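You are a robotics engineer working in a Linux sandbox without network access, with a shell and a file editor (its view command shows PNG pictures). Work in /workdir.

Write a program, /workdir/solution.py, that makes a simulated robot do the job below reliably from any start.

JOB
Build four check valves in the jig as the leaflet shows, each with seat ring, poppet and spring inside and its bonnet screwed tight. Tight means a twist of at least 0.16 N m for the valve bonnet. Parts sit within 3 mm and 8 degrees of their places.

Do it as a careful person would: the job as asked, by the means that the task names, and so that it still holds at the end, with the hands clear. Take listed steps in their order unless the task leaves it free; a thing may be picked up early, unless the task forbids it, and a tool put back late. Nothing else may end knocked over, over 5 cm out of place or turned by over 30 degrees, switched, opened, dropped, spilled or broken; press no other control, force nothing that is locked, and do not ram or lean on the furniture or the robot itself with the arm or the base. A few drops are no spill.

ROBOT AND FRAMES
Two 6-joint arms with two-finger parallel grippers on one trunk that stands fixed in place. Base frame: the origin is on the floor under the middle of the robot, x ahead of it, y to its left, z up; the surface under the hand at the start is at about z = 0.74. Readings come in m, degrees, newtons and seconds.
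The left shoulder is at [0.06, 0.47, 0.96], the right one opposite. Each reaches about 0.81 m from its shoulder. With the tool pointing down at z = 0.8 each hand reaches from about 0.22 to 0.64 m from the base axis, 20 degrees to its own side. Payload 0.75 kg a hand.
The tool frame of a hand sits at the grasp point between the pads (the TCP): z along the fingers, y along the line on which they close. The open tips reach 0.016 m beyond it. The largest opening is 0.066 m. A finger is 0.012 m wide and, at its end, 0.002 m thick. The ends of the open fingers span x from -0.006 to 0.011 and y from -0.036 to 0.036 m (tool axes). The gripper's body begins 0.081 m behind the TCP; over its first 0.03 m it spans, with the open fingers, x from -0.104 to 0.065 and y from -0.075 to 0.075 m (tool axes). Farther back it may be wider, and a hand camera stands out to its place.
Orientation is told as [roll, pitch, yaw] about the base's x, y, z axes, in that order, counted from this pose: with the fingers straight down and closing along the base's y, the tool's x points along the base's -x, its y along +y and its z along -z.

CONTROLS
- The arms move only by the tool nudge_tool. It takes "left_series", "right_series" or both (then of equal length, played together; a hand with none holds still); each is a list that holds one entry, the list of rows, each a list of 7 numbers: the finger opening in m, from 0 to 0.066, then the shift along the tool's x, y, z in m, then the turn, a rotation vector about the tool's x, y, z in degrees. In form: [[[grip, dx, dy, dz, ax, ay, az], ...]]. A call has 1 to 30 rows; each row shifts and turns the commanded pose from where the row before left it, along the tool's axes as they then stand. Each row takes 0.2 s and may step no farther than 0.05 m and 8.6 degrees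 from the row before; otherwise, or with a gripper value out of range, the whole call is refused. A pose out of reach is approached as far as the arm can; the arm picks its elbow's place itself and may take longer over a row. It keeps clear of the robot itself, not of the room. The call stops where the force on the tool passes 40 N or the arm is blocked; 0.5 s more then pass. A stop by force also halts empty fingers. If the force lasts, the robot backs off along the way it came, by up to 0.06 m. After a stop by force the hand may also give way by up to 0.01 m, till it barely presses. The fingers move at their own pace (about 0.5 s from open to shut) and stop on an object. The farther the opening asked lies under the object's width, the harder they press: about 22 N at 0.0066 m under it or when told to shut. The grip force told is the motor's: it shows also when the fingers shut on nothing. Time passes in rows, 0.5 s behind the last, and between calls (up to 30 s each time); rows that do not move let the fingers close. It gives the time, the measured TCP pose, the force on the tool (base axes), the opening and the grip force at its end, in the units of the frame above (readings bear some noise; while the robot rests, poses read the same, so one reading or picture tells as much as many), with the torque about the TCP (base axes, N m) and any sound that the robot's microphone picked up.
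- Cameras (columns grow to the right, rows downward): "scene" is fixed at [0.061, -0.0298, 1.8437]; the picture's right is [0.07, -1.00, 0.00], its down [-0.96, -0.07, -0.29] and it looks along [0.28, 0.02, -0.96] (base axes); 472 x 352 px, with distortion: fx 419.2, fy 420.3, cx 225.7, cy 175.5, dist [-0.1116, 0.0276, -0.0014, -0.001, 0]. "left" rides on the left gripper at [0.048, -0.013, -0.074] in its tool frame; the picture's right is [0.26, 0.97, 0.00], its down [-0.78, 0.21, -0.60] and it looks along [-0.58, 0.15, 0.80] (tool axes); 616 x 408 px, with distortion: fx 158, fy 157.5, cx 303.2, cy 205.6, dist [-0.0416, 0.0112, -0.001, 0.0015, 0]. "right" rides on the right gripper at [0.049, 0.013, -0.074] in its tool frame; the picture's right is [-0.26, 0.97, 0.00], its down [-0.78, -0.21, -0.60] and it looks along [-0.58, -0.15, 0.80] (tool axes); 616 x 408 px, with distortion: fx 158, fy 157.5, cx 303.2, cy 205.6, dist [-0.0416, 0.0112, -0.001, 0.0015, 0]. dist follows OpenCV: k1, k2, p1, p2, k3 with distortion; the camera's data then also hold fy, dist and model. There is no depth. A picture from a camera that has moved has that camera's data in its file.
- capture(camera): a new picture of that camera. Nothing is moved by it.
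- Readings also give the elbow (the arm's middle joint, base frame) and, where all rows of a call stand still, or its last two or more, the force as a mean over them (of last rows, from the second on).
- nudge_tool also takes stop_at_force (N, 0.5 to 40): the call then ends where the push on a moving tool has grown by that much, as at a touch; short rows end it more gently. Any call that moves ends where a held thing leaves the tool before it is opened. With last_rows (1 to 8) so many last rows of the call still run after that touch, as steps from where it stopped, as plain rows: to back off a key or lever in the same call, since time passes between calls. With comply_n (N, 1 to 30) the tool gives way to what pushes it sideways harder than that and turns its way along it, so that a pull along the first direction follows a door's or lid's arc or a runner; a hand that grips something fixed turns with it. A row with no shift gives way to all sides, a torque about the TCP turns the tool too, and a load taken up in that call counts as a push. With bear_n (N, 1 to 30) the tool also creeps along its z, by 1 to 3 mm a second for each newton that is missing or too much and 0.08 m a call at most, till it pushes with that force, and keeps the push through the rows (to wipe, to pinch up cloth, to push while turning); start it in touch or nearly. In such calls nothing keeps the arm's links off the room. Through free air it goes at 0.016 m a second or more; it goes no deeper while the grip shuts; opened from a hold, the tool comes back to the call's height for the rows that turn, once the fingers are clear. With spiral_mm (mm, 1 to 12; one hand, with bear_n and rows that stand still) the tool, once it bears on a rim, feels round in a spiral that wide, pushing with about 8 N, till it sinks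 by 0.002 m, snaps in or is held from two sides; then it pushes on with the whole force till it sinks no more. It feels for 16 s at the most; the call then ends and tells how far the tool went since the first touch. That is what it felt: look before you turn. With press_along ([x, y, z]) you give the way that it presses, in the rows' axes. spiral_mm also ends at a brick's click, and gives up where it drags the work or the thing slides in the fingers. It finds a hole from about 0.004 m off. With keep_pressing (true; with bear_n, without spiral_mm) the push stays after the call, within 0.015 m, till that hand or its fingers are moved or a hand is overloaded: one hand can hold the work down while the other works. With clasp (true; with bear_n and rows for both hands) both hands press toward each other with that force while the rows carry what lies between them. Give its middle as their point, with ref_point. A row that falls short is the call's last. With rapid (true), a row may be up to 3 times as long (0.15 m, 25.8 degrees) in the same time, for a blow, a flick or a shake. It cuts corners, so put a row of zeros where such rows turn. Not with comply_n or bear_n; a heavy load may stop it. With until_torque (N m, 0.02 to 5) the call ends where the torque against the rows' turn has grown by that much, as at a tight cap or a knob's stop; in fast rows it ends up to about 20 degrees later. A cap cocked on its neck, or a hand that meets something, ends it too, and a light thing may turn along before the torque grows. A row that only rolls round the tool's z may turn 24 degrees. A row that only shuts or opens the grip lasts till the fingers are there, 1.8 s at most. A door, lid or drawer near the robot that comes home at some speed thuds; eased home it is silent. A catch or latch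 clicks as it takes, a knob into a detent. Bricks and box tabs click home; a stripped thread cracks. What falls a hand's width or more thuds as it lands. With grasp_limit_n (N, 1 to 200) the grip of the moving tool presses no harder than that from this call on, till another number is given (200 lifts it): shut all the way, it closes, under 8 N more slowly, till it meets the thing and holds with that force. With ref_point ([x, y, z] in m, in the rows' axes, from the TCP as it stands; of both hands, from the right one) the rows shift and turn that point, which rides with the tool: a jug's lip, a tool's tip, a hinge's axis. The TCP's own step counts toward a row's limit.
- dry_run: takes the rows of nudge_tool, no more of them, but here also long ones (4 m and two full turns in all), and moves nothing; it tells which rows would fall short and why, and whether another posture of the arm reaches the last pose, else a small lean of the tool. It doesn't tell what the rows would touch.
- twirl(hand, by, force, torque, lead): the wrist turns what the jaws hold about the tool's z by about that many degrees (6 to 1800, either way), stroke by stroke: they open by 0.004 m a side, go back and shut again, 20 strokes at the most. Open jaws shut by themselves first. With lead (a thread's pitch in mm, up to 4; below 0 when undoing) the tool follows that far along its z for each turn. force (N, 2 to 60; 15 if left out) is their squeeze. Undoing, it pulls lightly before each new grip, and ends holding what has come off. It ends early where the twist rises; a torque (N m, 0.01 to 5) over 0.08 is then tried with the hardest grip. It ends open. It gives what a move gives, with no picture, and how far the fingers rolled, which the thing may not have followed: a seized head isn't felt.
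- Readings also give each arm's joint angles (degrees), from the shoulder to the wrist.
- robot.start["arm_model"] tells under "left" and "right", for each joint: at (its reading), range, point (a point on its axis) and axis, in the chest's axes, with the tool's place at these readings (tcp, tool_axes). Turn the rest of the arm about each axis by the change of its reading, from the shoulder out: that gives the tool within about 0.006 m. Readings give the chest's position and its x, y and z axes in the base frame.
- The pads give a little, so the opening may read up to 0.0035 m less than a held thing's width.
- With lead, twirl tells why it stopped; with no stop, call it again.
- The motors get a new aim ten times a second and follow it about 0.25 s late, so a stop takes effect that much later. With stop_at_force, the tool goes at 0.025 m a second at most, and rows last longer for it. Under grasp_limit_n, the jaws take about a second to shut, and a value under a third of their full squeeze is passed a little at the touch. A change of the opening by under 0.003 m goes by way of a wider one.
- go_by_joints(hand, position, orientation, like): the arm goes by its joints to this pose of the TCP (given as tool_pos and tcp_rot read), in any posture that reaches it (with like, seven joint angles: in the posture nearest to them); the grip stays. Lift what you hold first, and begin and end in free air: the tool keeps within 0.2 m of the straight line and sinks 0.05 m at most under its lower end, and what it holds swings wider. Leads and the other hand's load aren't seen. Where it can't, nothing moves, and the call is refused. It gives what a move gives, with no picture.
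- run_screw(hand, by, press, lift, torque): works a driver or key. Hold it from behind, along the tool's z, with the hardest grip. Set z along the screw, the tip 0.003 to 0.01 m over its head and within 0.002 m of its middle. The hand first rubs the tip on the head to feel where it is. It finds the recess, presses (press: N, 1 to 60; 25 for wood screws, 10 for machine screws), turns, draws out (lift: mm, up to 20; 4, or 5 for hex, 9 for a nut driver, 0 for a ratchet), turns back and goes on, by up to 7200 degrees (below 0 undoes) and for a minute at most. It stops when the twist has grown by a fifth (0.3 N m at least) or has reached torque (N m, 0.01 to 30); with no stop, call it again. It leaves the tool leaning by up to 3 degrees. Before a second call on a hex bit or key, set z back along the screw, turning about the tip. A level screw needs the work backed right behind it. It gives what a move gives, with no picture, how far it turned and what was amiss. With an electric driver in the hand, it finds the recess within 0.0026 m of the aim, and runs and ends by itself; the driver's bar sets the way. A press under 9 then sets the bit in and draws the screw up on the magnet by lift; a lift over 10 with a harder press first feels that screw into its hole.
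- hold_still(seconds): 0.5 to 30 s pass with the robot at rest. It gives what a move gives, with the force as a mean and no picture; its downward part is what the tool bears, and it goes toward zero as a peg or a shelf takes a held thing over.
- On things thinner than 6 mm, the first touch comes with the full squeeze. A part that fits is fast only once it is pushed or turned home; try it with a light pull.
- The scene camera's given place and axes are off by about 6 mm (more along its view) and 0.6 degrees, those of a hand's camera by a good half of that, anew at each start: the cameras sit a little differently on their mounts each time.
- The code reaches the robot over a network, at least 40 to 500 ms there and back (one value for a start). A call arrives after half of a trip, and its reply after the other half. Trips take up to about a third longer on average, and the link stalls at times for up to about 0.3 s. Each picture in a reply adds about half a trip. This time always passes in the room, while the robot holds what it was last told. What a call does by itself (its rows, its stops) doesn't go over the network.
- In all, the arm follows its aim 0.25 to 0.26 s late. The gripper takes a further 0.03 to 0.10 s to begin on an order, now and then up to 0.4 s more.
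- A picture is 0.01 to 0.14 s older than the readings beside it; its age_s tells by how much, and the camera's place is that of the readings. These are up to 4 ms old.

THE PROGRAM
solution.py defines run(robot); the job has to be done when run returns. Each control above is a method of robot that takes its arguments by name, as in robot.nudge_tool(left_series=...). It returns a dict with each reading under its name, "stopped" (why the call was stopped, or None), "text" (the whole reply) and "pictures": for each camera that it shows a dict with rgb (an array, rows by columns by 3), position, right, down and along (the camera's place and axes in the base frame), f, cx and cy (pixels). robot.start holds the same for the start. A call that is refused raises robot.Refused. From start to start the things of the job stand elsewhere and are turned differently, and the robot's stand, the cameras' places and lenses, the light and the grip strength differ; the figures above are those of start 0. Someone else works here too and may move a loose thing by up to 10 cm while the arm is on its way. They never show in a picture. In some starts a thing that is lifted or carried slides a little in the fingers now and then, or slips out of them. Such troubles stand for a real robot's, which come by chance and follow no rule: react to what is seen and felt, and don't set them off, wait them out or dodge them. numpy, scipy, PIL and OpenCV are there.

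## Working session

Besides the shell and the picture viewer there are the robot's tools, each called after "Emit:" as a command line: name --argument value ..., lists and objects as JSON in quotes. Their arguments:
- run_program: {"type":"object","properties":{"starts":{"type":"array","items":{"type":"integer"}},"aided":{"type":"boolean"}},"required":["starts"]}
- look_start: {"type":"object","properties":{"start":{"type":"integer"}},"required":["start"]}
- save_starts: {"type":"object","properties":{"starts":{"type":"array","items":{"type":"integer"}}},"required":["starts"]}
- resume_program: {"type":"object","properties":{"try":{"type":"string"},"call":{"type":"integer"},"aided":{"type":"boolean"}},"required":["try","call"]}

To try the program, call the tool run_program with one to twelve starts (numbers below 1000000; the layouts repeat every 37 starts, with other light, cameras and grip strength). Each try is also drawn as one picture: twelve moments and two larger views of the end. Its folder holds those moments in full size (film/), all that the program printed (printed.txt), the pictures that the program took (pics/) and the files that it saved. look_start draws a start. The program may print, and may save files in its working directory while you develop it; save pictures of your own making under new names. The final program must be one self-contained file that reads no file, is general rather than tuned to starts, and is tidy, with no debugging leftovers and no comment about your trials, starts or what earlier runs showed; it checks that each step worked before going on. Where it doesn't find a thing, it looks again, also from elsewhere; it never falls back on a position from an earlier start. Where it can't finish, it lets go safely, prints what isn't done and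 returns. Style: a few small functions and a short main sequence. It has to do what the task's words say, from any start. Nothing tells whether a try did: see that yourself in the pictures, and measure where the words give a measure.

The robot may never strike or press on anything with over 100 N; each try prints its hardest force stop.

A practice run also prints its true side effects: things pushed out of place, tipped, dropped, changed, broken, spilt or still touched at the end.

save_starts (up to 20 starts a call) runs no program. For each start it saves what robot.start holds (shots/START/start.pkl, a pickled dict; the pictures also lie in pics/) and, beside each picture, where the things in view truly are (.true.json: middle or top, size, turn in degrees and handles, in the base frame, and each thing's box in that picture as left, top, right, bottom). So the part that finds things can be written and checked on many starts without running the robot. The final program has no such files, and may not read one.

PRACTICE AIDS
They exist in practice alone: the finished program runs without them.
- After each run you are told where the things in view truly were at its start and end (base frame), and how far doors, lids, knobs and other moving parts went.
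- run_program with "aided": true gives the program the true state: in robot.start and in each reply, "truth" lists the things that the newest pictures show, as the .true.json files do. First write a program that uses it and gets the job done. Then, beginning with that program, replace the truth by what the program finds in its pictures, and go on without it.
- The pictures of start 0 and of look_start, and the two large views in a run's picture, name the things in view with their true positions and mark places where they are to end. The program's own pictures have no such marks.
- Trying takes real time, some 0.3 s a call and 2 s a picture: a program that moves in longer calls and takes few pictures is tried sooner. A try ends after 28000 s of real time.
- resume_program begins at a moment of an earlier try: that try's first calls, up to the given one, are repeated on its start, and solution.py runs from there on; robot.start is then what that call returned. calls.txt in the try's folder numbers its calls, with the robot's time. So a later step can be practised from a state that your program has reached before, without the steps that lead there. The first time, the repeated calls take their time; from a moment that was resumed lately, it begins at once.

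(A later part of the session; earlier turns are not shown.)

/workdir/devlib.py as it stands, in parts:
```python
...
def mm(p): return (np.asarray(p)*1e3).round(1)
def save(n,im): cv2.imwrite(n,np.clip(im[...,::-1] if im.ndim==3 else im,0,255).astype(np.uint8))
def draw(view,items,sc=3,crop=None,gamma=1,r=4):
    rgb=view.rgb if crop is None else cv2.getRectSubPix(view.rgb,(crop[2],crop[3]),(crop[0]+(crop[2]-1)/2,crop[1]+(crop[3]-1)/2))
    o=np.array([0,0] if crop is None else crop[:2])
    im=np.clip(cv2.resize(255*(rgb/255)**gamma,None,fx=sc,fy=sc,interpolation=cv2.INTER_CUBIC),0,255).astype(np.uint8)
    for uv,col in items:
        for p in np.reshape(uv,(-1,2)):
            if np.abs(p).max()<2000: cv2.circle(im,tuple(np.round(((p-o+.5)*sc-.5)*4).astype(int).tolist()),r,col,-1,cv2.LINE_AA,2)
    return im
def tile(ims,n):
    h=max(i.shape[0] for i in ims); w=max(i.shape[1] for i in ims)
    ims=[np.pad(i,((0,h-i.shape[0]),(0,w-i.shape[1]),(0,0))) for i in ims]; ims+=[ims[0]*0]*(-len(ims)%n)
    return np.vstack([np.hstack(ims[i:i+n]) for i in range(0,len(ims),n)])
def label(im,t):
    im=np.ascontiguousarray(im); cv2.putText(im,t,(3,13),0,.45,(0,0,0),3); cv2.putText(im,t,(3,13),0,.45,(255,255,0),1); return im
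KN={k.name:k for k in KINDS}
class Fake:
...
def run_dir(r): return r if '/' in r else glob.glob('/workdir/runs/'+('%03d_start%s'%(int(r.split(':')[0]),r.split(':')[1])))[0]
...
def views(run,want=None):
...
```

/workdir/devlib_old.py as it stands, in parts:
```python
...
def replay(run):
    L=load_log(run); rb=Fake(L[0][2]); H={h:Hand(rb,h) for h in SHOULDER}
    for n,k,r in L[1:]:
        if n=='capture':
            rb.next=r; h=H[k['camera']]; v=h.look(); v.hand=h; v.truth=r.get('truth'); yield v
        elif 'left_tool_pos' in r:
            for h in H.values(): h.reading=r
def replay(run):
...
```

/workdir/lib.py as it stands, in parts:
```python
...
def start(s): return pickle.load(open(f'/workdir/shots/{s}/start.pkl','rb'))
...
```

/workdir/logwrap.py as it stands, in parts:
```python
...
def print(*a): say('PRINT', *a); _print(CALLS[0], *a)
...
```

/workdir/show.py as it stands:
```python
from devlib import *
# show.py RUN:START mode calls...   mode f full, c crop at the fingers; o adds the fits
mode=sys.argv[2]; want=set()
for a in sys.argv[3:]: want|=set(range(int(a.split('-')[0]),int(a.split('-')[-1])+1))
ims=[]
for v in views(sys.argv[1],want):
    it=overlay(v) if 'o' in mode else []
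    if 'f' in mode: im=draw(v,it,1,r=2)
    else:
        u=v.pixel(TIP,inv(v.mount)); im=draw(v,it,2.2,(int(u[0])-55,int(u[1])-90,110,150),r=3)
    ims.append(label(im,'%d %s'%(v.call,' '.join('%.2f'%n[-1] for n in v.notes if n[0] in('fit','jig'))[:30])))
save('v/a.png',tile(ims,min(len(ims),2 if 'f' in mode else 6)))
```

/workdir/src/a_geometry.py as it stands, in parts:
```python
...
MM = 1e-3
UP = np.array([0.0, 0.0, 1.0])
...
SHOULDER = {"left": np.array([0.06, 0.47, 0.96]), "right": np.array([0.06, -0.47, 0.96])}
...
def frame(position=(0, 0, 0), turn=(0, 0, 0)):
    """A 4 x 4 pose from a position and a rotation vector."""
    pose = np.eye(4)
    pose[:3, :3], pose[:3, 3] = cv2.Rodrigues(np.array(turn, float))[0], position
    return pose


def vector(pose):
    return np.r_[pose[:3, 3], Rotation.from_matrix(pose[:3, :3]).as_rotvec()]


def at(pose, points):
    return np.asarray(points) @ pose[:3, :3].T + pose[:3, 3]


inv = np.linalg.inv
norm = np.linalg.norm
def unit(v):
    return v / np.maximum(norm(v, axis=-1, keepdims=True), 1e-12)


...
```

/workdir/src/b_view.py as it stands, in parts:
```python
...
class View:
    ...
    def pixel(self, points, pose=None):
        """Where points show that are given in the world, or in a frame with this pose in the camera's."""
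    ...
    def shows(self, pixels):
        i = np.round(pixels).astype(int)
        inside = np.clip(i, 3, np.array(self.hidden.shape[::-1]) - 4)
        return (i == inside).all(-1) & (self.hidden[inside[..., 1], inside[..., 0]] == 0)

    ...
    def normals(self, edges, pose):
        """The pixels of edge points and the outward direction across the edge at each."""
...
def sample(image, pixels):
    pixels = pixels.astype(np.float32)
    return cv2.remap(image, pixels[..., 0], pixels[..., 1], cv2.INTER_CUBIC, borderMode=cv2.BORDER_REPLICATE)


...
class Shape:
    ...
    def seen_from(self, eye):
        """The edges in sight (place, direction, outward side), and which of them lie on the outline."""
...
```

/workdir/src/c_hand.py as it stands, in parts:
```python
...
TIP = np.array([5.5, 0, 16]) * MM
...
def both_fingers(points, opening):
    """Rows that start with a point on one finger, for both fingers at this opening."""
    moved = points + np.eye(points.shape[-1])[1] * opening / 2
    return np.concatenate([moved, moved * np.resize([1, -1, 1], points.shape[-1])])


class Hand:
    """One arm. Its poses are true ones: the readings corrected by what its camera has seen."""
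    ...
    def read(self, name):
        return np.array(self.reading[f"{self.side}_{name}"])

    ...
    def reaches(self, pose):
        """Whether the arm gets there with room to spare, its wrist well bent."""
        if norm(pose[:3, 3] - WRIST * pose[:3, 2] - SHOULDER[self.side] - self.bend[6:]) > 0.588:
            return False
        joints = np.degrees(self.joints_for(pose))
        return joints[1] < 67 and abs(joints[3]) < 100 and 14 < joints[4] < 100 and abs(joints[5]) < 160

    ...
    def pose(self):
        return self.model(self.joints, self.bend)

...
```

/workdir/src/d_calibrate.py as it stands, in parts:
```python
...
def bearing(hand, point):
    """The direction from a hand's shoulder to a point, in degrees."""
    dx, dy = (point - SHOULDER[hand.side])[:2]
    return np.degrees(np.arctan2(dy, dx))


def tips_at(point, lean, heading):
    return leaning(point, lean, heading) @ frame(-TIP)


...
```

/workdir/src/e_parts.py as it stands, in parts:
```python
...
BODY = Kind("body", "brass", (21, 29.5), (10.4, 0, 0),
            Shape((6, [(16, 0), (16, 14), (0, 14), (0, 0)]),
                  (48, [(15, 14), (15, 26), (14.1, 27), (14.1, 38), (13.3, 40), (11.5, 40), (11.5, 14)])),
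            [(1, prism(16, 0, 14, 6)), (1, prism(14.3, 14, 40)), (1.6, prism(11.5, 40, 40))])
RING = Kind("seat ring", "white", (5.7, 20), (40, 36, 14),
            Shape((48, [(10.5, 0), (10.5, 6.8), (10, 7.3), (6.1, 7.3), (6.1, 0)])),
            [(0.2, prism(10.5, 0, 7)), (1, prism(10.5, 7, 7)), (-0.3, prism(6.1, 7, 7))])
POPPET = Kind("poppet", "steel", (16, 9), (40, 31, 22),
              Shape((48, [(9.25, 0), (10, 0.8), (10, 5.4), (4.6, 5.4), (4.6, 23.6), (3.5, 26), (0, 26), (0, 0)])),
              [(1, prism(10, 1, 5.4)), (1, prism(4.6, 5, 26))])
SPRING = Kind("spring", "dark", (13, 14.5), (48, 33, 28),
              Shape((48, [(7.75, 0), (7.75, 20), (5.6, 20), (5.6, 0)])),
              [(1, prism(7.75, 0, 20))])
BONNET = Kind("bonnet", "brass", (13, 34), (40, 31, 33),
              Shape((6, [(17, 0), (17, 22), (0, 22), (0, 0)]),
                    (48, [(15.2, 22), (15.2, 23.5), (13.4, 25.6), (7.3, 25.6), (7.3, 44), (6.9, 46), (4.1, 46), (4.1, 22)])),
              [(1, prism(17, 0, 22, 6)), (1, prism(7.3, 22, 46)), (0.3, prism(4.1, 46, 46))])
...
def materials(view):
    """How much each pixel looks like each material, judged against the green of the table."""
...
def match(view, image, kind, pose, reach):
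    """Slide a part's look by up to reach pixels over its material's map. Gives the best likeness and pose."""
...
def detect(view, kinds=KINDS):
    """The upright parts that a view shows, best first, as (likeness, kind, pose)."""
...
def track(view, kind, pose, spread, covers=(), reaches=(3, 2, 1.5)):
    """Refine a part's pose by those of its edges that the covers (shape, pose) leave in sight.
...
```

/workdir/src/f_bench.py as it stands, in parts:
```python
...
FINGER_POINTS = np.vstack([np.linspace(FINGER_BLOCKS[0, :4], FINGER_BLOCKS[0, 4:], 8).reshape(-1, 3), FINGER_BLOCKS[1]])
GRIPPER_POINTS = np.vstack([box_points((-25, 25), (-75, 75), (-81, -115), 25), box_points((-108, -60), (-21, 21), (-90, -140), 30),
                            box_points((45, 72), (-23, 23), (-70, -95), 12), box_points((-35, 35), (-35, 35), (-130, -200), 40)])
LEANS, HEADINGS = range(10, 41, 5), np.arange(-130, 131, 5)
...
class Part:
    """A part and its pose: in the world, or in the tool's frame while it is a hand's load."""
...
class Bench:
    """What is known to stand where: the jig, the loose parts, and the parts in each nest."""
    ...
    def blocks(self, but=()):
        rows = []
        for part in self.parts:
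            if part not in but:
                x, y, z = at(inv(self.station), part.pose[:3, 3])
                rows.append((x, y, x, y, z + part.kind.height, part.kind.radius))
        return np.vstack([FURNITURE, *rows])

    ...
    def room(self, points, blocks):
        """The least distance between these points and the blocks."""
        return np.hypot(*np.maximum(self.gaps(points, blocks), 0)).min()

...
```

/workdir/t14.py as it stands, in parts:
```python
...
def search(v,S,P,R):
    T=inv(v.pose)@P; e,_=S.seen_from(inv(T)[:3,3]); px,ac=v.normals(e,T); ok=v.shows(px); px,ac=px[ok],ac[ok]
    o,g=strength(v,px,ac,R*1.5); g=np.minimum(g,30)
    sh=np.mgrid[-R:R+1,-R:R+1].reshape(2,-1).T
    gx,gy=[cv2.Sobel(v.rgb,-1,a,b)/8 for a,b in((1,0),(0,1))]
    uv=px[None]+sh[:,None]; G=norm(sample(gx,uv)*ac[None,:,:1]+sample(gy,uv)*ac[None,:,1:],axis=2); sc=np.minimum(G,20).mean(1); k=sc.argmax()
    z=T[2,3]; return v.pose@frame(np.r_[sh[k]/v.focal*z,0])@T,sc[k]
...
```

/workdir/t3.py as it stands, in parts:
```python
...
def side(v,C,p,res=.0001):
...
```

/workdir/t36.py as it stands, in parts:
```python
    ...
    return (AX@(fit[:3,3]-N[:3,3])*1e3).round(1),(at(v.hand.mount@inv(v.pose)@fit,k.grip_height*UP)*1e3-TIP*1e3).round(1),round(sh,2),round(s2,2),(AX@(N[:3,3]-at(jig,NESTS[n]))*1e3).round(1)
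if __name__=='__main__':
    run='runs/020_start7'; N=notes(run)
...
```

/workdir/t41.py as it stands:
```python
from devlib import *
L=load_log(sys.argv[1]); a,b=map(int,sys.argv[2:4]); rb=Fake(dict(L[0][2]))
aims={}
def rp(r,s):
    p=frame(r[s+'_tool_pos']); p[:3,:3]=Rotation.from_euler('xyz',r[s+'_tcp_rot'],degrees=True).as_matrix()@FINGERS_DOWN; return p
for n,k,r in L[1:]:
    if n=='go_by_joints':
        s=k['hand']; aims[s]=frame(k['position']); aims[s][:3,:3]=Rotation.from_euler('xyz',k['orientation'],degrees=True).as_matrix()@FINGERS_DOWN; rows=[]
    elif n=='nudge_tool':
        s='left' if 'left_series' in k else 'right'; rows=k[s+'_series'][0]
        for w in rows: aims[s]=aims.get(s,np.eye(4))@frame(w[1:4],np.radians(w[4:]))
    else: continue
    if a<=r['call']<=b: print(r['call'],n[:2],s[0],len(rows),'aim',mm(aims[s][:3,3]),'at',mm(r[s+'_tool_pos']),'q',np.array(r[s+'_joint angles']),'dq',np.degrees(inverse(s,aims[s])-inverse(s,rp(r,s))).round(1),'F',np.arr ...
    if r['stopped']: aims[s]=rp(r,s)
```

View /workdir/v/a.png

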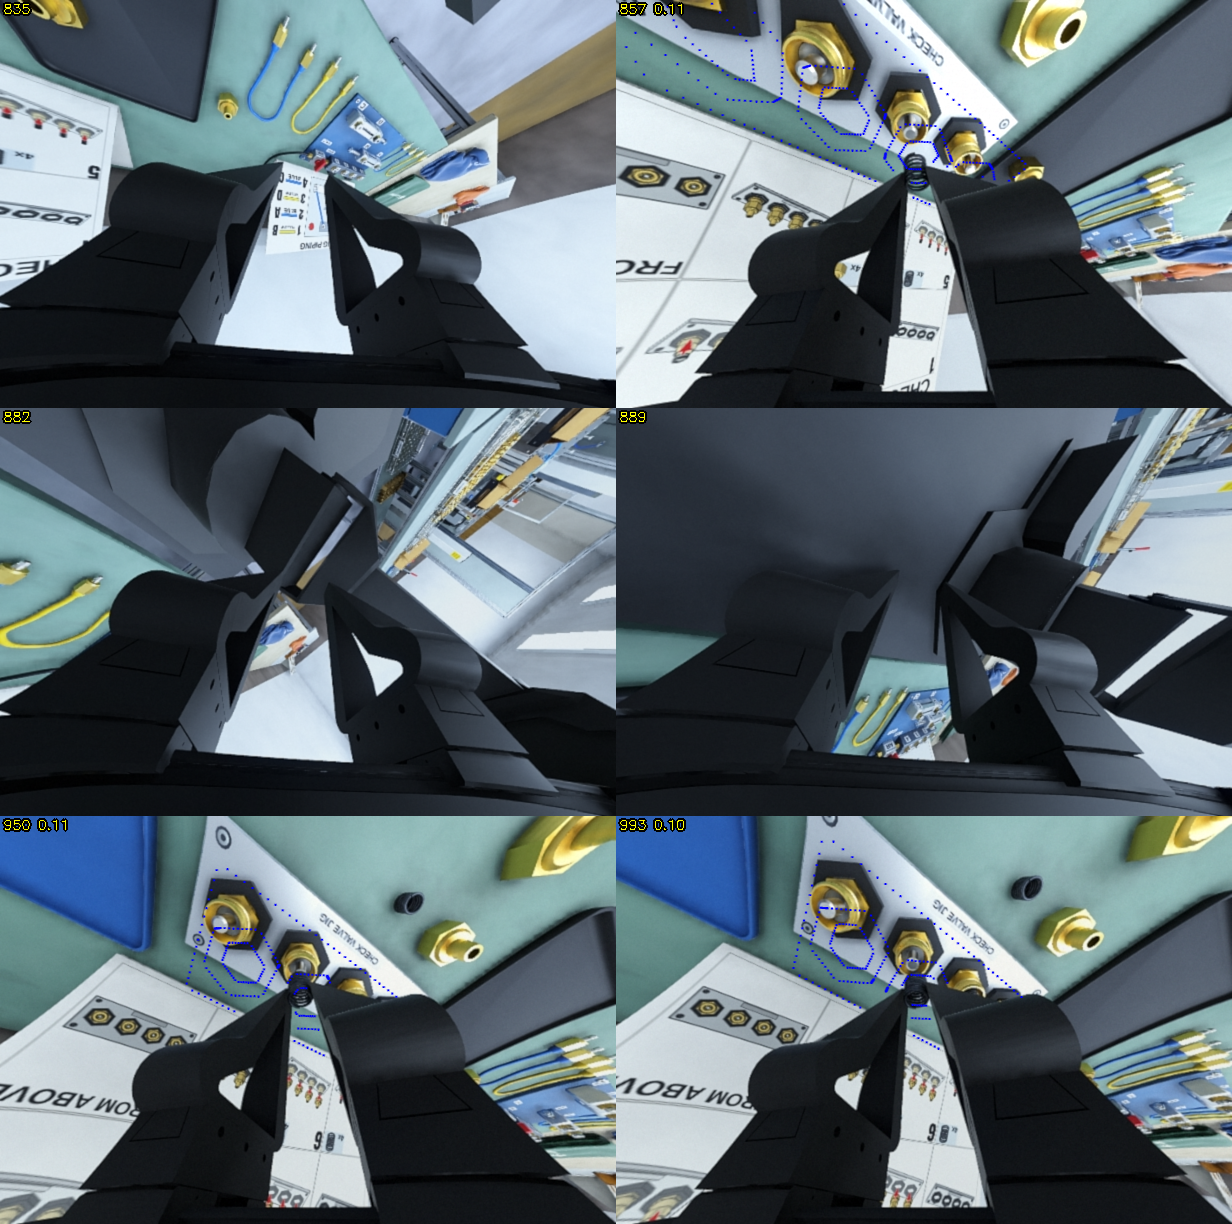

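```bash
cd /workdir; python t41.py 24:7 852 858; python t41.py 24:7 946 951;python t41.py 24:7 900 915; python - <<'E'
from devlib import *
for v in views('24:7',{855,857,948,950}): print(v.call,v.picture['age_s'],v.picture['position'],mm(v.pose[:3,3]),[(round(n[-1],2)) for n in v.notes if n[0] in('fit','jig')], mm(vector([n[1] for n in v.notes if n[0]=='jig'][0])))
E
python show.py 24:7 co 846 855 865 912 937 948
```

```text
852 nu r 16 aim [417.9  -0.9 802.6] at [414.8  -5.2 795. ] q [53.6 44.9  0.  74.9 -4.4 39.6 10.5] dq [ 0.  -0.3 -0.7 -0.1 -0.1  0.1] F [ -9. -13.   3.] 
853 nu r 11 aim [485.7  12.2 843.9] at [481.1   8.2 834.6] q [49.  52.8  0.  51.3 -1.6 55.1  3.6] dq [-0.1  0.2 -2.   0.1  0.8  0.2] F [-17. -19.   0.] 
854 nu r 5 aim [482.8  15.8 844.7] at [481.4  11.1 835.6] q [49.2 53.4  0.  49.8 -1.5 55.9  3.7] dq [ 0.2 -0.3 -1.   0.1  0.1  0.4] F [-15. -19.   1.] 
856 nu r 6 aim [481.1   8.3 836.7] at [476.5   4.2 819.3] q [48.9 71.9  0.  14.1 -0.5 85.8  3.8] dq [-0.2 -0.8 -1.6  0.3  0.1 -0. ] F [-0.  0.  1.] 
858 nu r 7 aim [478.5   6.8 888.4] at [475.5   3.6 855.4] q [48.9 68.2  0.  14.7 -0.5 88.   3.8] dq [-0.  -2.  -2.   0.1  1.1  0.2] F [ 6.  8. -5.] 
946 nu r 15 aim [486.8 -48.  844.3] at [483.  -49.9 836.1] q [44.9 55.   0.  44.3 -0.2 74.9 -0.8] dq [-0.1 -0.2 -1.2 -0.1  0.4  0. ] F [-20. -18.   0.] 
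947 nu r 5 aim [487.9 -42.4 873.1] at [482.8 -48.7 838.5] q [45.  55.1  0.  43.7 -0.4 75.4 -0.7] dq [ 0.1 -3.  -0.4 -0.  -0.2  0. ] F [14. 14. -4.] 
949 nu r 7 aim [473.4 -60.6 837.6] at [467.8 -65.5 813.8] q [ 44.8  71.8   0.   15.6   0.  101.   -0.5] dq [-0.1 -0.2 -4.4  0.2  1.8  0. ] F [ 5.  5. -2.] 
951 nu r 7 aim [470.  -62.8 877.3] at [468.9 -64.3 869.3] q [ 44.8  67.7   0.   12.8   0.  105.2  -0.5] dq [ 0.   0.7 -3.1  0.   1.5  0.2] F [-4. -4.  1.] 
900 nu r 4 aim [ 305.2 -137.4  766.8] at [ 305.3 -140.   765.6] q [ 58.7  25.6   0.  123.1 -47.1  15.   66.9] dq [ 0.2 -0.  -0.3  0.9  0.1 -1. ] F [-3. -3.  4.] 
902 nu r 3 aim [ 305.2 -137.4  766.8] at [ 304.4 -139.8  764.6] q [ 58.8  25.7   0.  123.1 -47.1  15.   66.6] dq [ 0.  -0.2 -0.3  0.6 -0.  -0.4] F [-1. -6.  6.] 
903 nu l 29 aim [ 363.6  338.5 1053.2] at [-150.2  311.6 1112.1] q [ 96.3 -27.2   0.  134.6  73.5  91.3 174.9] dq [ 44.7  18.1 -18.1 126.2 -10.2  67.5] F [ 4.  8. -4.] 
904 nu l 30 aim [ 374.   444.  1155.2] at [-150.3  309.5 1113.5] q [ 96.2 -27.1   0.  134.4  73.9  91.3 175.3] dq [ 59.2   6.7 -23.8 131.9  -5.5  92.4] F [-1.  6. -4.] 
905 nu l 5 aim [ 370.6  531.2 1222. ] at [-150.1  307.8 1115.8] q [ 95.8 -27.1   0.  134.4  74.6  91.3 175.2] dq [ 77.3   7.  -39.4 126.6  -1.3 128. ] F [-2. -4.  0.] 
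906 nu l 30 aim [ 286.8  488.1 1235.8] at [-146.   300.  1115.4] q [ 94.2 -26.2   0.  134.4  75.2  91.6 175.2] dq [ 55.6   0.6 -37.5 133.4  21.4  84.8] F [-2.  6. -3.] 
907 nu l 7 aim [ 374.6  534.  1224.5] at [-190.3  348.9 1043.1] q [112.3 -28.5   0.  147.2  77.9  72.  134.6] dq [ 94.3   8.9 -52.9 130.6  17.4  87.7] F [ -0. -10.   1.] 
908 nu r 16 aim [370.  -51.4 778.2] at [365.1 -55.3 772.5] q [ 56.8  37.    0.   96.2 -17.5  28.   32.5] dq [-0.3 -0.2 -0.8  0.3  0.  -0.4] F [ -8. -12.   3.] 
909 nu r 17 aim [467.5  10.9 839.7] at [463.2   7.4 830.8] q [51.3 50.   0.  57.4 -5.7 52.1 13.5] dq [-0.2  0.  -1.6  0.3  0.7 -0.5] F [-14. -17.   1.] 
910 nu r 5 aim [485.3  13.2 841.8] at [480.9  10.7 831.7] q [50.  54.   0.  49.3 -4.5 56.5 10.8] dq [-0.2 -0.5 -0.7  0.1 -0.3 -0.1] F [-16. -20.   1.] 
911 nu r 5 aim [486.3  16.4 869.3] at [480.6  10.7 833.5] q [49.9 53.2  0.  50.7 -4.4 55.2 10.7] dq [-0.  -2.6 -1.1 -0.1  0.5  0.2] F [19. 23. -3.] 
913 nu r 5 aim [485.1  14.1 833.7] at [482.1  12.2 826. ] q [49.8 55.1  0.  48.2 -3.9 56.6 10.9] dq [-0.2 -0.4 -0.5  0.3 -0.1 -0.2] F [-8. -9.  3.] 
915 nu r 4 aim [484.7  13.9 831.3] at [481.2  12.  822.4] q [49.7 55.6  0.  47.9 -3.  56.9 10.5] dq [-0.1 -0.4 -0.8  0.   0.2 -0.4] F [-16. -19.   1.] 
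855 0.025 [ 0.4226 -0.0318  0.8868] [419.7 -18.  890.2] [np.float64(0.99), np.float64(0.4), np.float64(0.88), np.float64(0.32), np.float64(0.57), np.float64(0.44), np.float64(0.35), np.float64(0.44), np.float64(0.47), np.float64(0.45), np.float64(0.51), np.float64(0.51), np.float64(0.45), np.float64(0.62)] [  -34.5   -91.4   116.2 -2015.4  -580.5  -481.6]
857 0.042 [ 0.4259 -0.0286  0.8797] [422.3 -16.3 881. ] [np.float64(0.11)] [  -27.6   -57.9   126.9 -2228.5  -657.7  -371.7]
948 0.027 [ 0.4342 -0.0795  0.9066] [432.6 -66.1 907.4] [np.float64(0.94), np.float64(0.44), np.float64(0.54), np.float64(0.45), np.float64(0.71), np.float64(0.56), np.float64(0.49), np.float64(0.6), np.float64(0.47), np.float64(0.44), np.float64(0.48), np.float64(0.5), np.float64(0.46), np.float64(0.7)] [   21.1   -62.3   163.  -2249.6  -673.6  -345.4]
950 0.044 [ 0.4324 -0.0836  0.8884] [430.6 -72.2 887.3] [np.float64(0.11)] [   31.2    -5.4   158.9 -2475.3  -734.8  -223.8]
```

View /workdir/v/a.png

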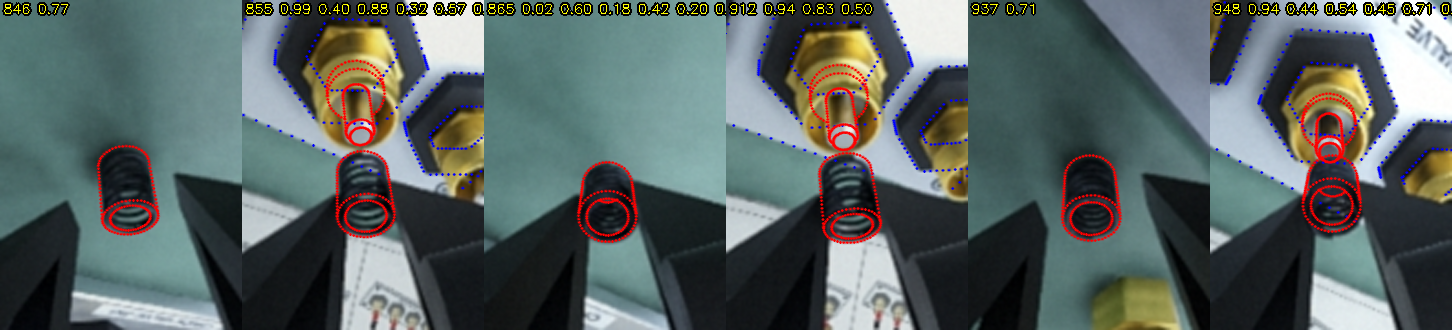

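```bash
cd /workdir; cat > t42.py <<'E'
import re,sys,glob
import numpy as np
for f in sys.argv[1:]:
    lines=open(f+'/log.txt').read().split('\n'); num=lambda s:[float(x) for x in re.findall(r'-?\d+\.?\d*',s)]
    for i,l in enumerate(lines):
        if 'gripped' in l and i+3<len(lines) and ' load ' in lines[i+2] and 'target' in lines[i+3]:
            pk=[x for x in lines[max(0,i-8):i] if ' pick ' in x][-1]; ld=lines[i+2]; a=num(ld); at_=num(lines[i+3].split('AT')[1])
            m=re.search(r'T\[(.*?)\] z\[(.*?)\] tilt (\d+)',ld)
            print(f[-2:],a[0],re.search(r'pick (.*?) \(',pk).group(1),re.search(r'\((\d+)',pk).group(1),'change',a[4:7],a[7:10],'sh',a[10],'w',a[11], m and 'true tilt %s, z true-initial %.1f'%(m.group(3),num(m.group(2))[0]-(at_[2]-a[6])))
E
python t42.py runs/024_start{2,7,9}
```

```text
t2 75.0 body left 10 change [-0.1, -1.2, 0.5] [-1.2, -0.1, 0.8] sh 0.65 w 29.1 true tilt 1, z true-initial 0.0
t2 103.0 body left 25 change [0.2, -0.1, 0.1] [-0.4, -0.0, -0.0] sh 0.76 w 29.1 true tilt 1, z true-initial 0.1
t2 131.0 body left 10 change [0.4, -0.5, 0.5] [-0.4, -0.3, 0.2] sh 0.76 w 29.3 true tilt 0, z true-initial 0.8
t2 162.0 body left 40 change [-0.4, 0.3, 0.5] [0.1, 0.4, 0.1] sh 0.68 w 29.3 true tilt 0, z true-initial -0.8
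t2 191.0 seat ring left 15 change [0.5, -0.4, 0.6] [0.5, 1.1, -0.0] sh 0.74 w 19.0 true tilt 1, z true-initial 0.5
t2 223.0 seat ring right 10 change [0.3, -0.2, 0.1] [-0.1, 0.6, -0.0] sh 0.81 w 19.0 true tilt 0, z true-initial -0.6
t2 247.0 seat ring right 35 change [0.5, -0.1, 0.9] [-0.1, -0.6, -0.0] sh 0.74 w 19.4 true tilt 0, z true-initial 0.5
t2 273.0 seat ring right 10 change [0.0, -0.6, 0.2] [0.4, 0.1, 0.0] sh 0.74 w 19.0 true tilt 0, z true-initial -1.9
t2 299.0 poppet right 20 change [0.2, -0.2, -0.3] [0.6, -0.6, -0.0] sh 0.79 w 8.3 true tilt 0, z true-initial -1.7
t2 323.0 poppet right 20 change [0.5, 0.2, 0.1] [0.8, -0.6, -0.0] sh 0.86 w 8.5 true tilt 0, z true-initial -1.6
t2 350.0 poppet right 35 change [0.3, 0.4, 0.1] [0.6, -0.6, 0.0] sh 0.95 w 8.5 true tilt 0, z true-initial -0.6
t2 380.0 poppet right 10 change [0.6, 0.1, 0.1] [0.6, -0.7, 0.0] sh 0.65 w 8.3 true tilt 0, z true-initial 0.1
t2 405.0 spring right 20 change [0.4, -0.2, -0.2] [-0.0, -0.6, -0.0] sh 0.99 w 13.8 true tilt 0, z true-initial -0.5
t2 439.0 spring right 10 change [-0.1, -0.9, -0.0] [-1.0, 0.3, 0.0] sh 0.96 w 14.6 true tilt 0, z true-initial 1.0
t2 473.0 spring left 10 change [2.1, -2.0, -5.6] [-8.1, -8.5, 0.0] sh 0.58 w 14.6 true tilt 1, z true-initial 1.0
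t7 73.0 body left 10 change [0.1, 0.9, -0.2] [1.2, -0.4, -0.4] sh 0.74 w 29.1 true tilt 0, z true-initial -0.2
t7 137.0 body left 25 change [-0.3, 1.2, -0.3] [1.2, 0.1, 0.9] sh 0.67 w 28.9 true tilt 0, z true-initial -0.2
t7 184.0 body left 10 change [0.5, 1.4, -0.4] [1.3, -0.3, 0.4] sh 0.51 w 29.1 true tilt 0, z true-initial 0.4
t7 209.0 body left 40 change [-0.8, 1.3, -0.3] [0.9, 0.4, -0.8] sh 0.76 w 28.9 true tilt 1, z true-initial -0.3
t7 461.0 body right 10 change [0.5, -0.4, 0.1] [-0.7, -0.4, -0.9] sh 0.76 w 29.0 true tilt 0, z true-initial -1.1
t7 505.0 seat ring right 25 change [0.3, -0.4, 0.5] [-0.2, 0.2, 0.0] sh 0.66 w 19.2 true tilt 0, z true-initial 0.7
t7 562.0 seat ring right 10 change [0.3, -0.6, 0.3] [-0.1, -1.0, 0.0] sh 0.7 w 19.4 true tilt 0, z true-initial 1.1
t7 593.0 seat ring right 40 change [0.3, -0.3, 0.5] [-0.0, -0.8, -0.0] sh 0.85 w 19.1 true tilt 0, z true-initial -0.7
t7 658.0 seat ring right 10 change [0.6, -0.0, 0.2] [-0.5, 0.6, 0.0] sh 0.73 w 19.0 true tilt 0, z true-initial -1.0
t7 698.0 poppet right 25 change [-0.1, -0.1, 0.2] [0.2, 0.6, 0.0] sh 0.84 w 8.5 true tilt 0, z true-initial -0.3
t7 727.0 poppet right 10 change [0.5, 0.1, 0.3] [0.0, -0.5, -0.0] sh 0.69 w 8.5 true tilt 0, z true-initial 0.4
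t7 757.0 poppet right 40 change [0.7, 0.1, 0.4] [0.3, -1.1, 0.0] sh 0.91 w 8.5 true tilt 1, z true-initial -1.3
t7 815.0 poppet right 10 change [0.2, -0.2, -0.0] [-0.6, -0.5, 0.0] sh 0.6 w 8.5 true tilt 0, z true-initial -2.3
t7 855.0 spring right 25 change [2.3, 1.8, 0.7] [8.3, -8.1, -0.1] sh 0.88 w 13.9 true tilt 0, z true-initial -1.2
t7 912.0 spring right 25 change [0.8, 0.1, 0.4] [-0.0, -0.9, -0.0] sh 0.89 w 14.4 true tilt 1, z true-initial 0.3
t7 948.0 spring right 10 change [2.1, 2.3, -2.4] [10.2, -7.3, -0.1] sh 0.71 w 13.8 true tilt 0, z true-initial -1.3
t7 991.0 spring right 10 change [1.4, 1.1, 0.4] [7.6, -7.1, -0.1] sh 0.69 w 13.9 true tilt 0, z true-initial -1.7
t7 1024.0 spring right 10 change [1.7, 1.2, 0.1] [8.2, -8.0, -0.1] sh 0.62 w 13.9 true tilt 1, z true-initial -1.1
t7 1055.0 spring right 10 change [-0.3, 0.0, -6.1] [-0.3, 0.1, -0.0] sh 0.61 w 13.9 true tilt 1, z true-initial -1.4
t7 1095.0 spring right 40 change [1.8, 2.5, 0.6] [11.2, -5.1, -0.0] sh 0.53 w 14.4 true tilt 1, z true-initial 1.3
t9 85.0 body left 25 change [0.2, -0.3, 0.1] [-0.7, -0.4, -0.1] sh 0.7 w 29.4 true tilt 0, z true-initial 0.1
t9 118.0 body right 15 change [0.4, 0.3, 0.3] [0.1, 0.0, 0.2] sh 0.75 w 29.4 true tilt 0, z true-initial 0.3
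t9 187.0 body left 10 change [2.5, -3.1, -2.9] [-8.9, -6.6, -0.7] sh 0.52 w 29.2 true tilt 1, z true-initial 0.4
```

```bash
cd /workdir; cat > t43.py <<'E'
from devlib import *
import re
def edge_scores(view,kind,poses,covers=()):
    seen=inv(view.pose)@poses[0]
    edges,outline=kind.shape.seen_from(inv(seen)[:3,3])
    edges=edges[(outline|(kind is not SPRING))]
    _,across=view.normals(edges,seen)
    pts=np.einsum('nij,pj->npi',poses[:,:3,:3],edges[:,:3])+poses[:,None,:3,3]
    px=view.pixel(pts)
    step=norm(sample(view.rgb,px+.7*across)-sample(view.rgb,px-.7*across),axis=2)
    ok=view.shows(px)
    return (np.minimum(step/50,1)*ok).sum(1)/(ok.sum(1)+5)
if __name__=='__main__':
  ims=[]
  for run,calls in (('24:7',(855,912,948,991,1024,1055,1095,184,505,815)),('24:9',(187,118)),('24:2',(473,439))):
    txt=open(run_dir(run)+'/log.txt').read()
    for v in views(run,set(calls)):
        fits=[n for n in v.notes if n[0]=='fit']; kind=KN[fits[0][1]]; jig=[n for n in v.notes if n[0]=='jig'][0]
        p0=v.pose@fits[0][2]; tool=v.pose@inv(v.mount); out=unit(np.cross(tool[:3,1],UP)); out*=np.sign(out@tool[:3,2])
        xs,zs=np.arange(-4,4.1,.5),np.arange(-10,4.1,.5); best=[]
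        for y in (-.7,0,.7):
            P=np.array([frame((x*out+z*UP+y*tool[:3,1])*MM)@p0 for z in zs for x in xs]); S=edge_scores(v,kind,np.r_[[p0],P])[1:]; best.append((S.max(),y,S,P))
        s,y,S,P=max(best,key=first); k=S.argmax(); pose,sh=track(v,kind,P[k],[1,1,1,1,1,2*kind.six_sided])
        print(run,v.call,kind.name,'plain %.2f'%fits[0][3],'best x,y,z',xs[k%len(xs)],y,zs[k//len(xs)],'score %.2f at0 %.2f'%(s,S[20*len(xs)+8]),'share %.2f'%sh)
        u=v.pixel(TIP,inv(v.mount)); T=inv(v.pose)@pose; e,o=kind.shape.seen_from(inv(T)[:3,3]); e0,o=kind.shape.seen_from(inv(fits[0][2])[:3,3])
        im=draw(v,[(v.pixel(e[::2,:3],T),(255,0,0))],2.5,(int(u[0])-35,int(u[1])-50,70,100),r=3,gamma=.7)
        m=cv2.resize(np.clip((S.reshape(len(zs),-1)[::-1]/s-.5)*510,0,255),(120,250),interpolation=0)
        ims.append(label(np.hstack([im,np.dstack([m]*3).astype(np.uint8)]),str(v.call)))
  save('v/a.png',tile(ims,5))
E
python t43.py
```

```text
24:7 184 body plain 0.45 best x,y,z -1.0 0 0.0 score 0.72 at0 0.64 share 0.62
24:7 505 seat ring plain 0.60 best x,y,z 0.5 0 -0.5 score 0.75 at0 0.75 share 0.61
24:7 815 poppet plain 0.54 best x,y,z 3.0 -0.7 -3.0 score 0.65 at0 0.59 share 0.64
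24:7 855 spring plain 0.40 best x,y,z 4.0 -0.7 -2.0 score 0.89 at0 0.62 share 0.93
24:7 912 spring plain 0.83 best x,y,z 3.5 -0.7 -3.0 score 0.89 at0 0.84 share 0.59
24:7 948 spring plain 0.44 best x,y,z 3.5 -0.7 -5.0 score 0.86 at0 0.69 share 0.90
24:7 991 spring plain 0.47 best x,y,z 3.5 -0.7 -5.0 score 0.84 at0 0.67 share 0.69
24:7 1024 spring plain 0.44 best x,y,z 3.0 -0.7 -3.5 score 0.86 at0 0.59 share 0.92
24:7 1055 spring plain 0.45 best x,y,z 4.0 -0.7 -4.0 score 0.86 at0 0.60 share 0.83
24:7 1095 spring plain 0.30 best x,y,z 4.0 -0.7 -0.5 score 0.72 at0 0.42 share 0.61
24:9 118 body plain 0.69 best x,y,z 0.0 0 0.0 score 0.69 at0 0.69 share 0.69
24:9 187 body plain 0.44 best x,y,z 0.5 0 1.0 score 0.81 at0 0.64 share 0.66
24:2 439 spring plain 0.90 best x,y,z 2.0 0 -3.5 score 0.88 at0 0.87 share 0.49
24:2 473 spring plain 0.34 best x,y,z 2.5 0.7 -1.5 score 0.85 at0 0.63 share 0.85
```

View /workdir/v/a.png

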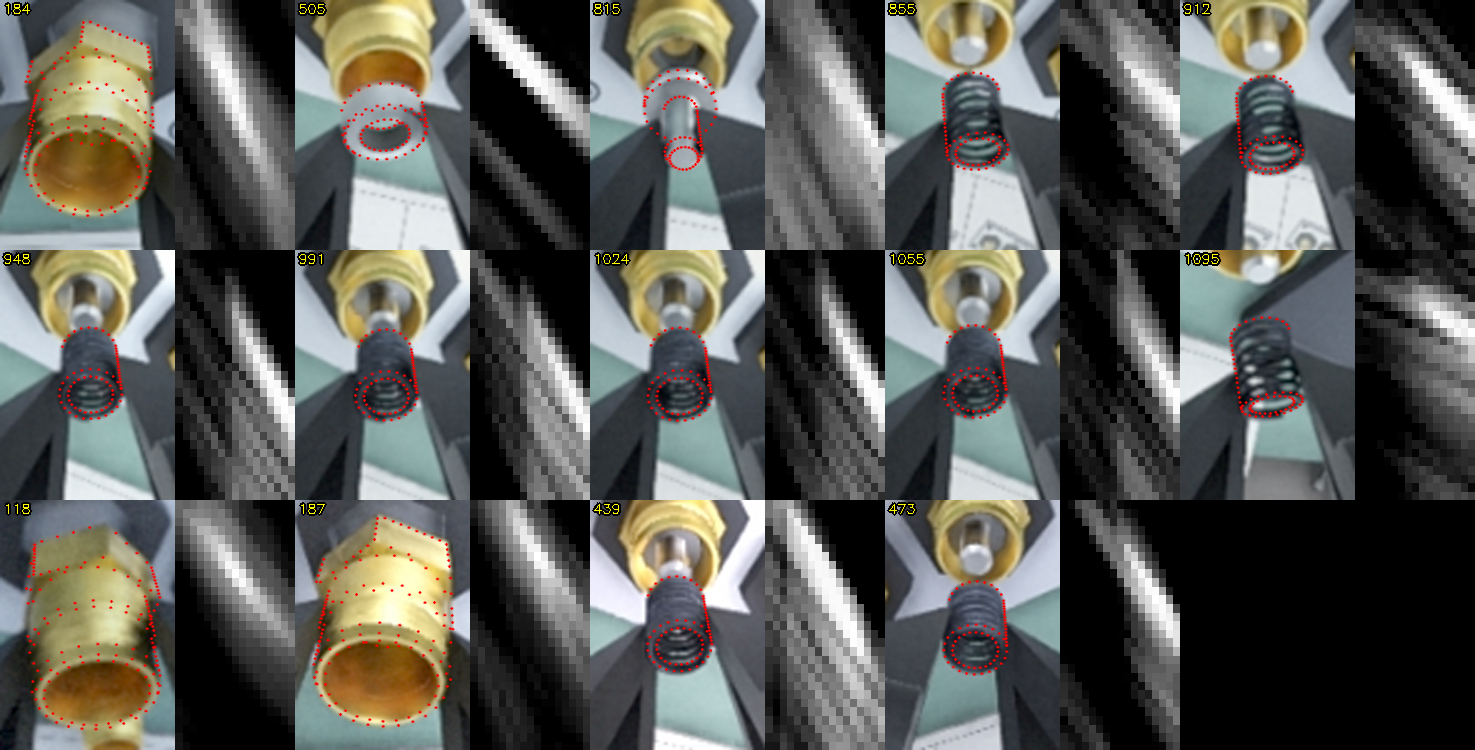

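```bash
cd /workdir; cat > t44.py <<'E'
# collect 12 layouts (jig, calibrated hands, parts) from run 010
import devlib_old as D, pickle, numpy as np
out={}
for s in range(1,13):
    V=[v for v in D.replay(f'runs/010_start{s}')]
    sv=[v for v in V if v.tag and v.tag[0]=='survey'] or V[-10:]
    jig=sv[0].jig; T={}
    for v in V:
        for t in v.truth or []:
            if t['name'] in('valve body','seat ring','poppet','valve spring','valve bonnet'): T[t['name'],tuple(t['centre'])]=t
    out[s]=(jig,list(T.values())); print(s,D.vector(jig)[[0,1,5]],len(T),[(t['name'][-6:],(D.at(D.inv(jig),t['centre'])[:2]*1e3).round()[::-1]*[-1,1]) for t in T.values() if t['centre'][0]>jig[0,3]-.02 and abs(t['centre'][1]-jig[1,3])<.22])
pickle.dump(out,open('lay12.pkl','wb'))
E
python t44.py
```

```text
1 [ 0.5318 -0.0592  1.5797] 18 [('e body', array([ 65., 113.])), ('t ring', array([ 75., -59.]))]
2 [ 0.4768 -0.0105  1.5622] 16 [('e body', array([69., 77.])), ('e body', array([ 58., 203.])), ('poppet', array([  57., -144.])), ('poppet', array([ 85., -64.]))]
3 [0.5265 0.0435 1.5802] 17 [('poppet', array([  79., -126.])), ('spring', array([ 88., -61.]))]
4 [ 0.5374 -0.1187  1.5561] 16 [('e body', array([ 68., -28.])), ('t ring', array([68., 73.])), ('poppet', array([  15., -216.])), ('spring', array([  12., -168.]))]
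5 [ 0.526  -0.0094  1.5756] 17 [('e body', array([ 38., 186.])), ('poppet', array([  54., -146.])), ('spring', array([ -12., -144.]))]
6 [0.5273 0.0427 1.5775] 16 [('t ring', array([  82., -114.])), ('spring', array([ 79., -13.]))]
7 [ 0.4821 -0.0012  1.5898] 17 []
8 [ 0.5756 -0.0055  1.5766] 16 []
9 [0.5274 0.0417 1.5845] 17 [('e body', array([ 85., -60.])), ('spring', array([  15., -211.]))]
10 [0.5284 0.0435 1.5715] 19 [('t ring', array([73.,  7.])), ('t ring', array([ 72., -72.]))]
11 [ 0.4736 -0.0115  1.5636] 16 [('e body', array([ 39., 192.])), ('t ring', array([ 76., -55.])), ('t ring', array([81., 40.])), ('poppet', array([  76., -151.]))]
12 [0.4758 0.0974 1.5946] 17 [('e body', array([ -8., 197.])), ('t ring', array([79., 12.])), ('spring', array([  36., -218.])), ('spring', array([  89., -139.]))]
```

```bash
cd /workdir; cat > t45.py <<'E'
from devlib import *
LAY=pickle.load(open('lay12.pkl','rb')); NM={'valve body':BODY,'seat ring':RING,'poppet':POPPET,'valve spring':SPRING,'valve bonnet':BONNET}
def bench_of(s):
    jig,T=LAY[s]; st=pickle.load(open(f'shots/{s}/start.pkl','rb')); B=Bench([Hand(Fake(st),h) for h in SHOULDER],jig)
    B.loose=[Part(NM[t['name']],frame(np.r_[t['centre'][:2],t['foot_top_z'][0]],np.radians(t['yaw'])*UP)) for t in T]; return B
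def best(B,p):
    out=[]
    for h in B.hands:
        for lean in range(10,56,5):
            fingers=both_fingers(FINGER_POINTS,p.kind.grip_width+16*MM); blocks=B.blocks([p]); ahead=bearing(h,p.grip_point)
            for hd in HEADINGS[np.abs(HEADINGS-ahead)<80]:
                pose=tips_at(p.grip_point,lean,hd)
                if h.reaches(pose) and h.reaches(frame(.06*UP)@pose):
                    a,b=B.room(at(pose,fingers),blocks),B.room(at(pose,GRIPPER_POINTS),blocks); out.append((round(min(1.5*a,b)*1e3,1),h.side[0],lean,int(hd),round(a*1e3),round(b*1e3)))
    return max(out,default=None)
if __name__=='__main__':
  for s in LAY:
    B=bench_of(s)
    for p in B.loose:
        B.valves=[[Part(BODY,n),Part(SPRING,n@frame(.028*UP))] for n in B.nests]; f=best(B,p)
        if not f or f[0]<9:
            B.valves=[[] for n in B.nests]; print(s,p.kind.name,mm(at(inv(B.station),p.pose[:3,3]))[:2],'full',f,'empty',best(B,p))
E
time python t45.py
```

```text
1 seat ring [ 74.6 -59.5] full (np.float64(7.8), 'r', 20, 15, 10, 8) empty (np.float64(21.9), 'r', 25, 0, 15, 36)
1 spring [ -51.6 -423.4] full (np.float64(6.1), 'r', 55, -80, 4, 17) empty (np.float64(6.1), 'r', 55, -80, 4, 17)
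3 spring [ 88.  -61.3] full (np.float64(3.4), 'r', 45, 50, 4, 3) empty (np.float64(16.6), 'r', 40, 40, 12, 17)
4 seat ring [67.6 72.7] full (np.float64(0.0), 'r', 55, 70, 0, 0) empty (np.float64(6.3), 'r', 40, 10, 4, 10)
4 seat ring [-171.8 -176.9] full (np.float64(3.5), 'r', 25, -10, 2, 59) empty (np.float64(3.5), 'r', 25, -10, 2, 59)
6 spring [ 78.6 -13.2] full (np.float64(1.5), 'l', 35, -50, 10, 1) empty (np.float64(19.6), 'l', 35, -30, 13, 26)
9 body [ 84.8 -59.9] full (np.float64(5.8), 'r', 40, 50, 11, 6) empty (np.float64(24.6), 'r', 40, 50, 17, 25)
10 seat ring [72.6  7.4] full (np.float64(1.1), 'l', 30, -25, 1, 2) empty (np.float64(10.9), 'l', 35, -10, 7, 19)
10 seat ring [ 71.6 -71.6] full (np.float64(0.0), 'r', 55, 70, 0, 0) empty (np.float64(7.8), 'r', 40, 15, 5, 10)
10 spring [ -99.6 -427.5] full (np.float64(2.3), 'r', 55, -65, 2, 2) empty (np.float64(2.3), 'r', 55, -65, 2, 2)
11 seat ring [ -63.6 -413.9] full (np.float64(5.2), 'r', 30, -55, 3, 36) empty (np.float64(5.2), 'r', 30, -55, 3, 36)
real	2m27.864s
user	2m26.047s
sys	0m1.635s
```

```bash
cd /workdir; cat > t46.py <<'E'
from devlib import *
ims=[]; P=np.array([.396,-.167,.74])
for v in views('24:2',set(range(30,60))|set(range(501,560))):
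    u=v.pixel(P+.01*UP); d=norm(v.pose[:2,3]-P[:2])
    if v.shows(u[None])[0] and d<.26:
        M=materials(v); like,pose=match(v,M['dark'],SPRING,frame(P),6); F=[(round(f[0],2),f[1].name) for f in detect(v) if norm(f[2][:2,3]-P[:2])<.02]
        print(v.call,round(d,2),round(like,2),F,round(track(v,SPRING,pose,[3,3,2,0,0,0])[1],2))
        im=draw(v,[],4,(int(u[0])-25,int(u[1])-25,50,50)); m=cv2.resize(cv2.getRectSubPix(M['dark'].astype(np.float32),(50,50),tuple(map(float,u))),None,fx=4,fy=4)*255
        ims.append(label(np.vstack([im,np.dstack([m]*3).astype(np.uint8)]),str(v.call)))
save('v/a.png',tile(ims,7))
E
python t46.py
```

```text
50 0.22 0.77 [(0.77, 'spring')] 0.77
52 0.14 0.82 [(0.81, 'spring')] 0.76
523 0.05 0.79 [(0.78, 'spring')] 0.54
535 0.22 0.72 [] 0.85
547 0.15 0.73 [(0.74, 'spring')] 0.86
549 0.17 0.67 [] 0.76
```

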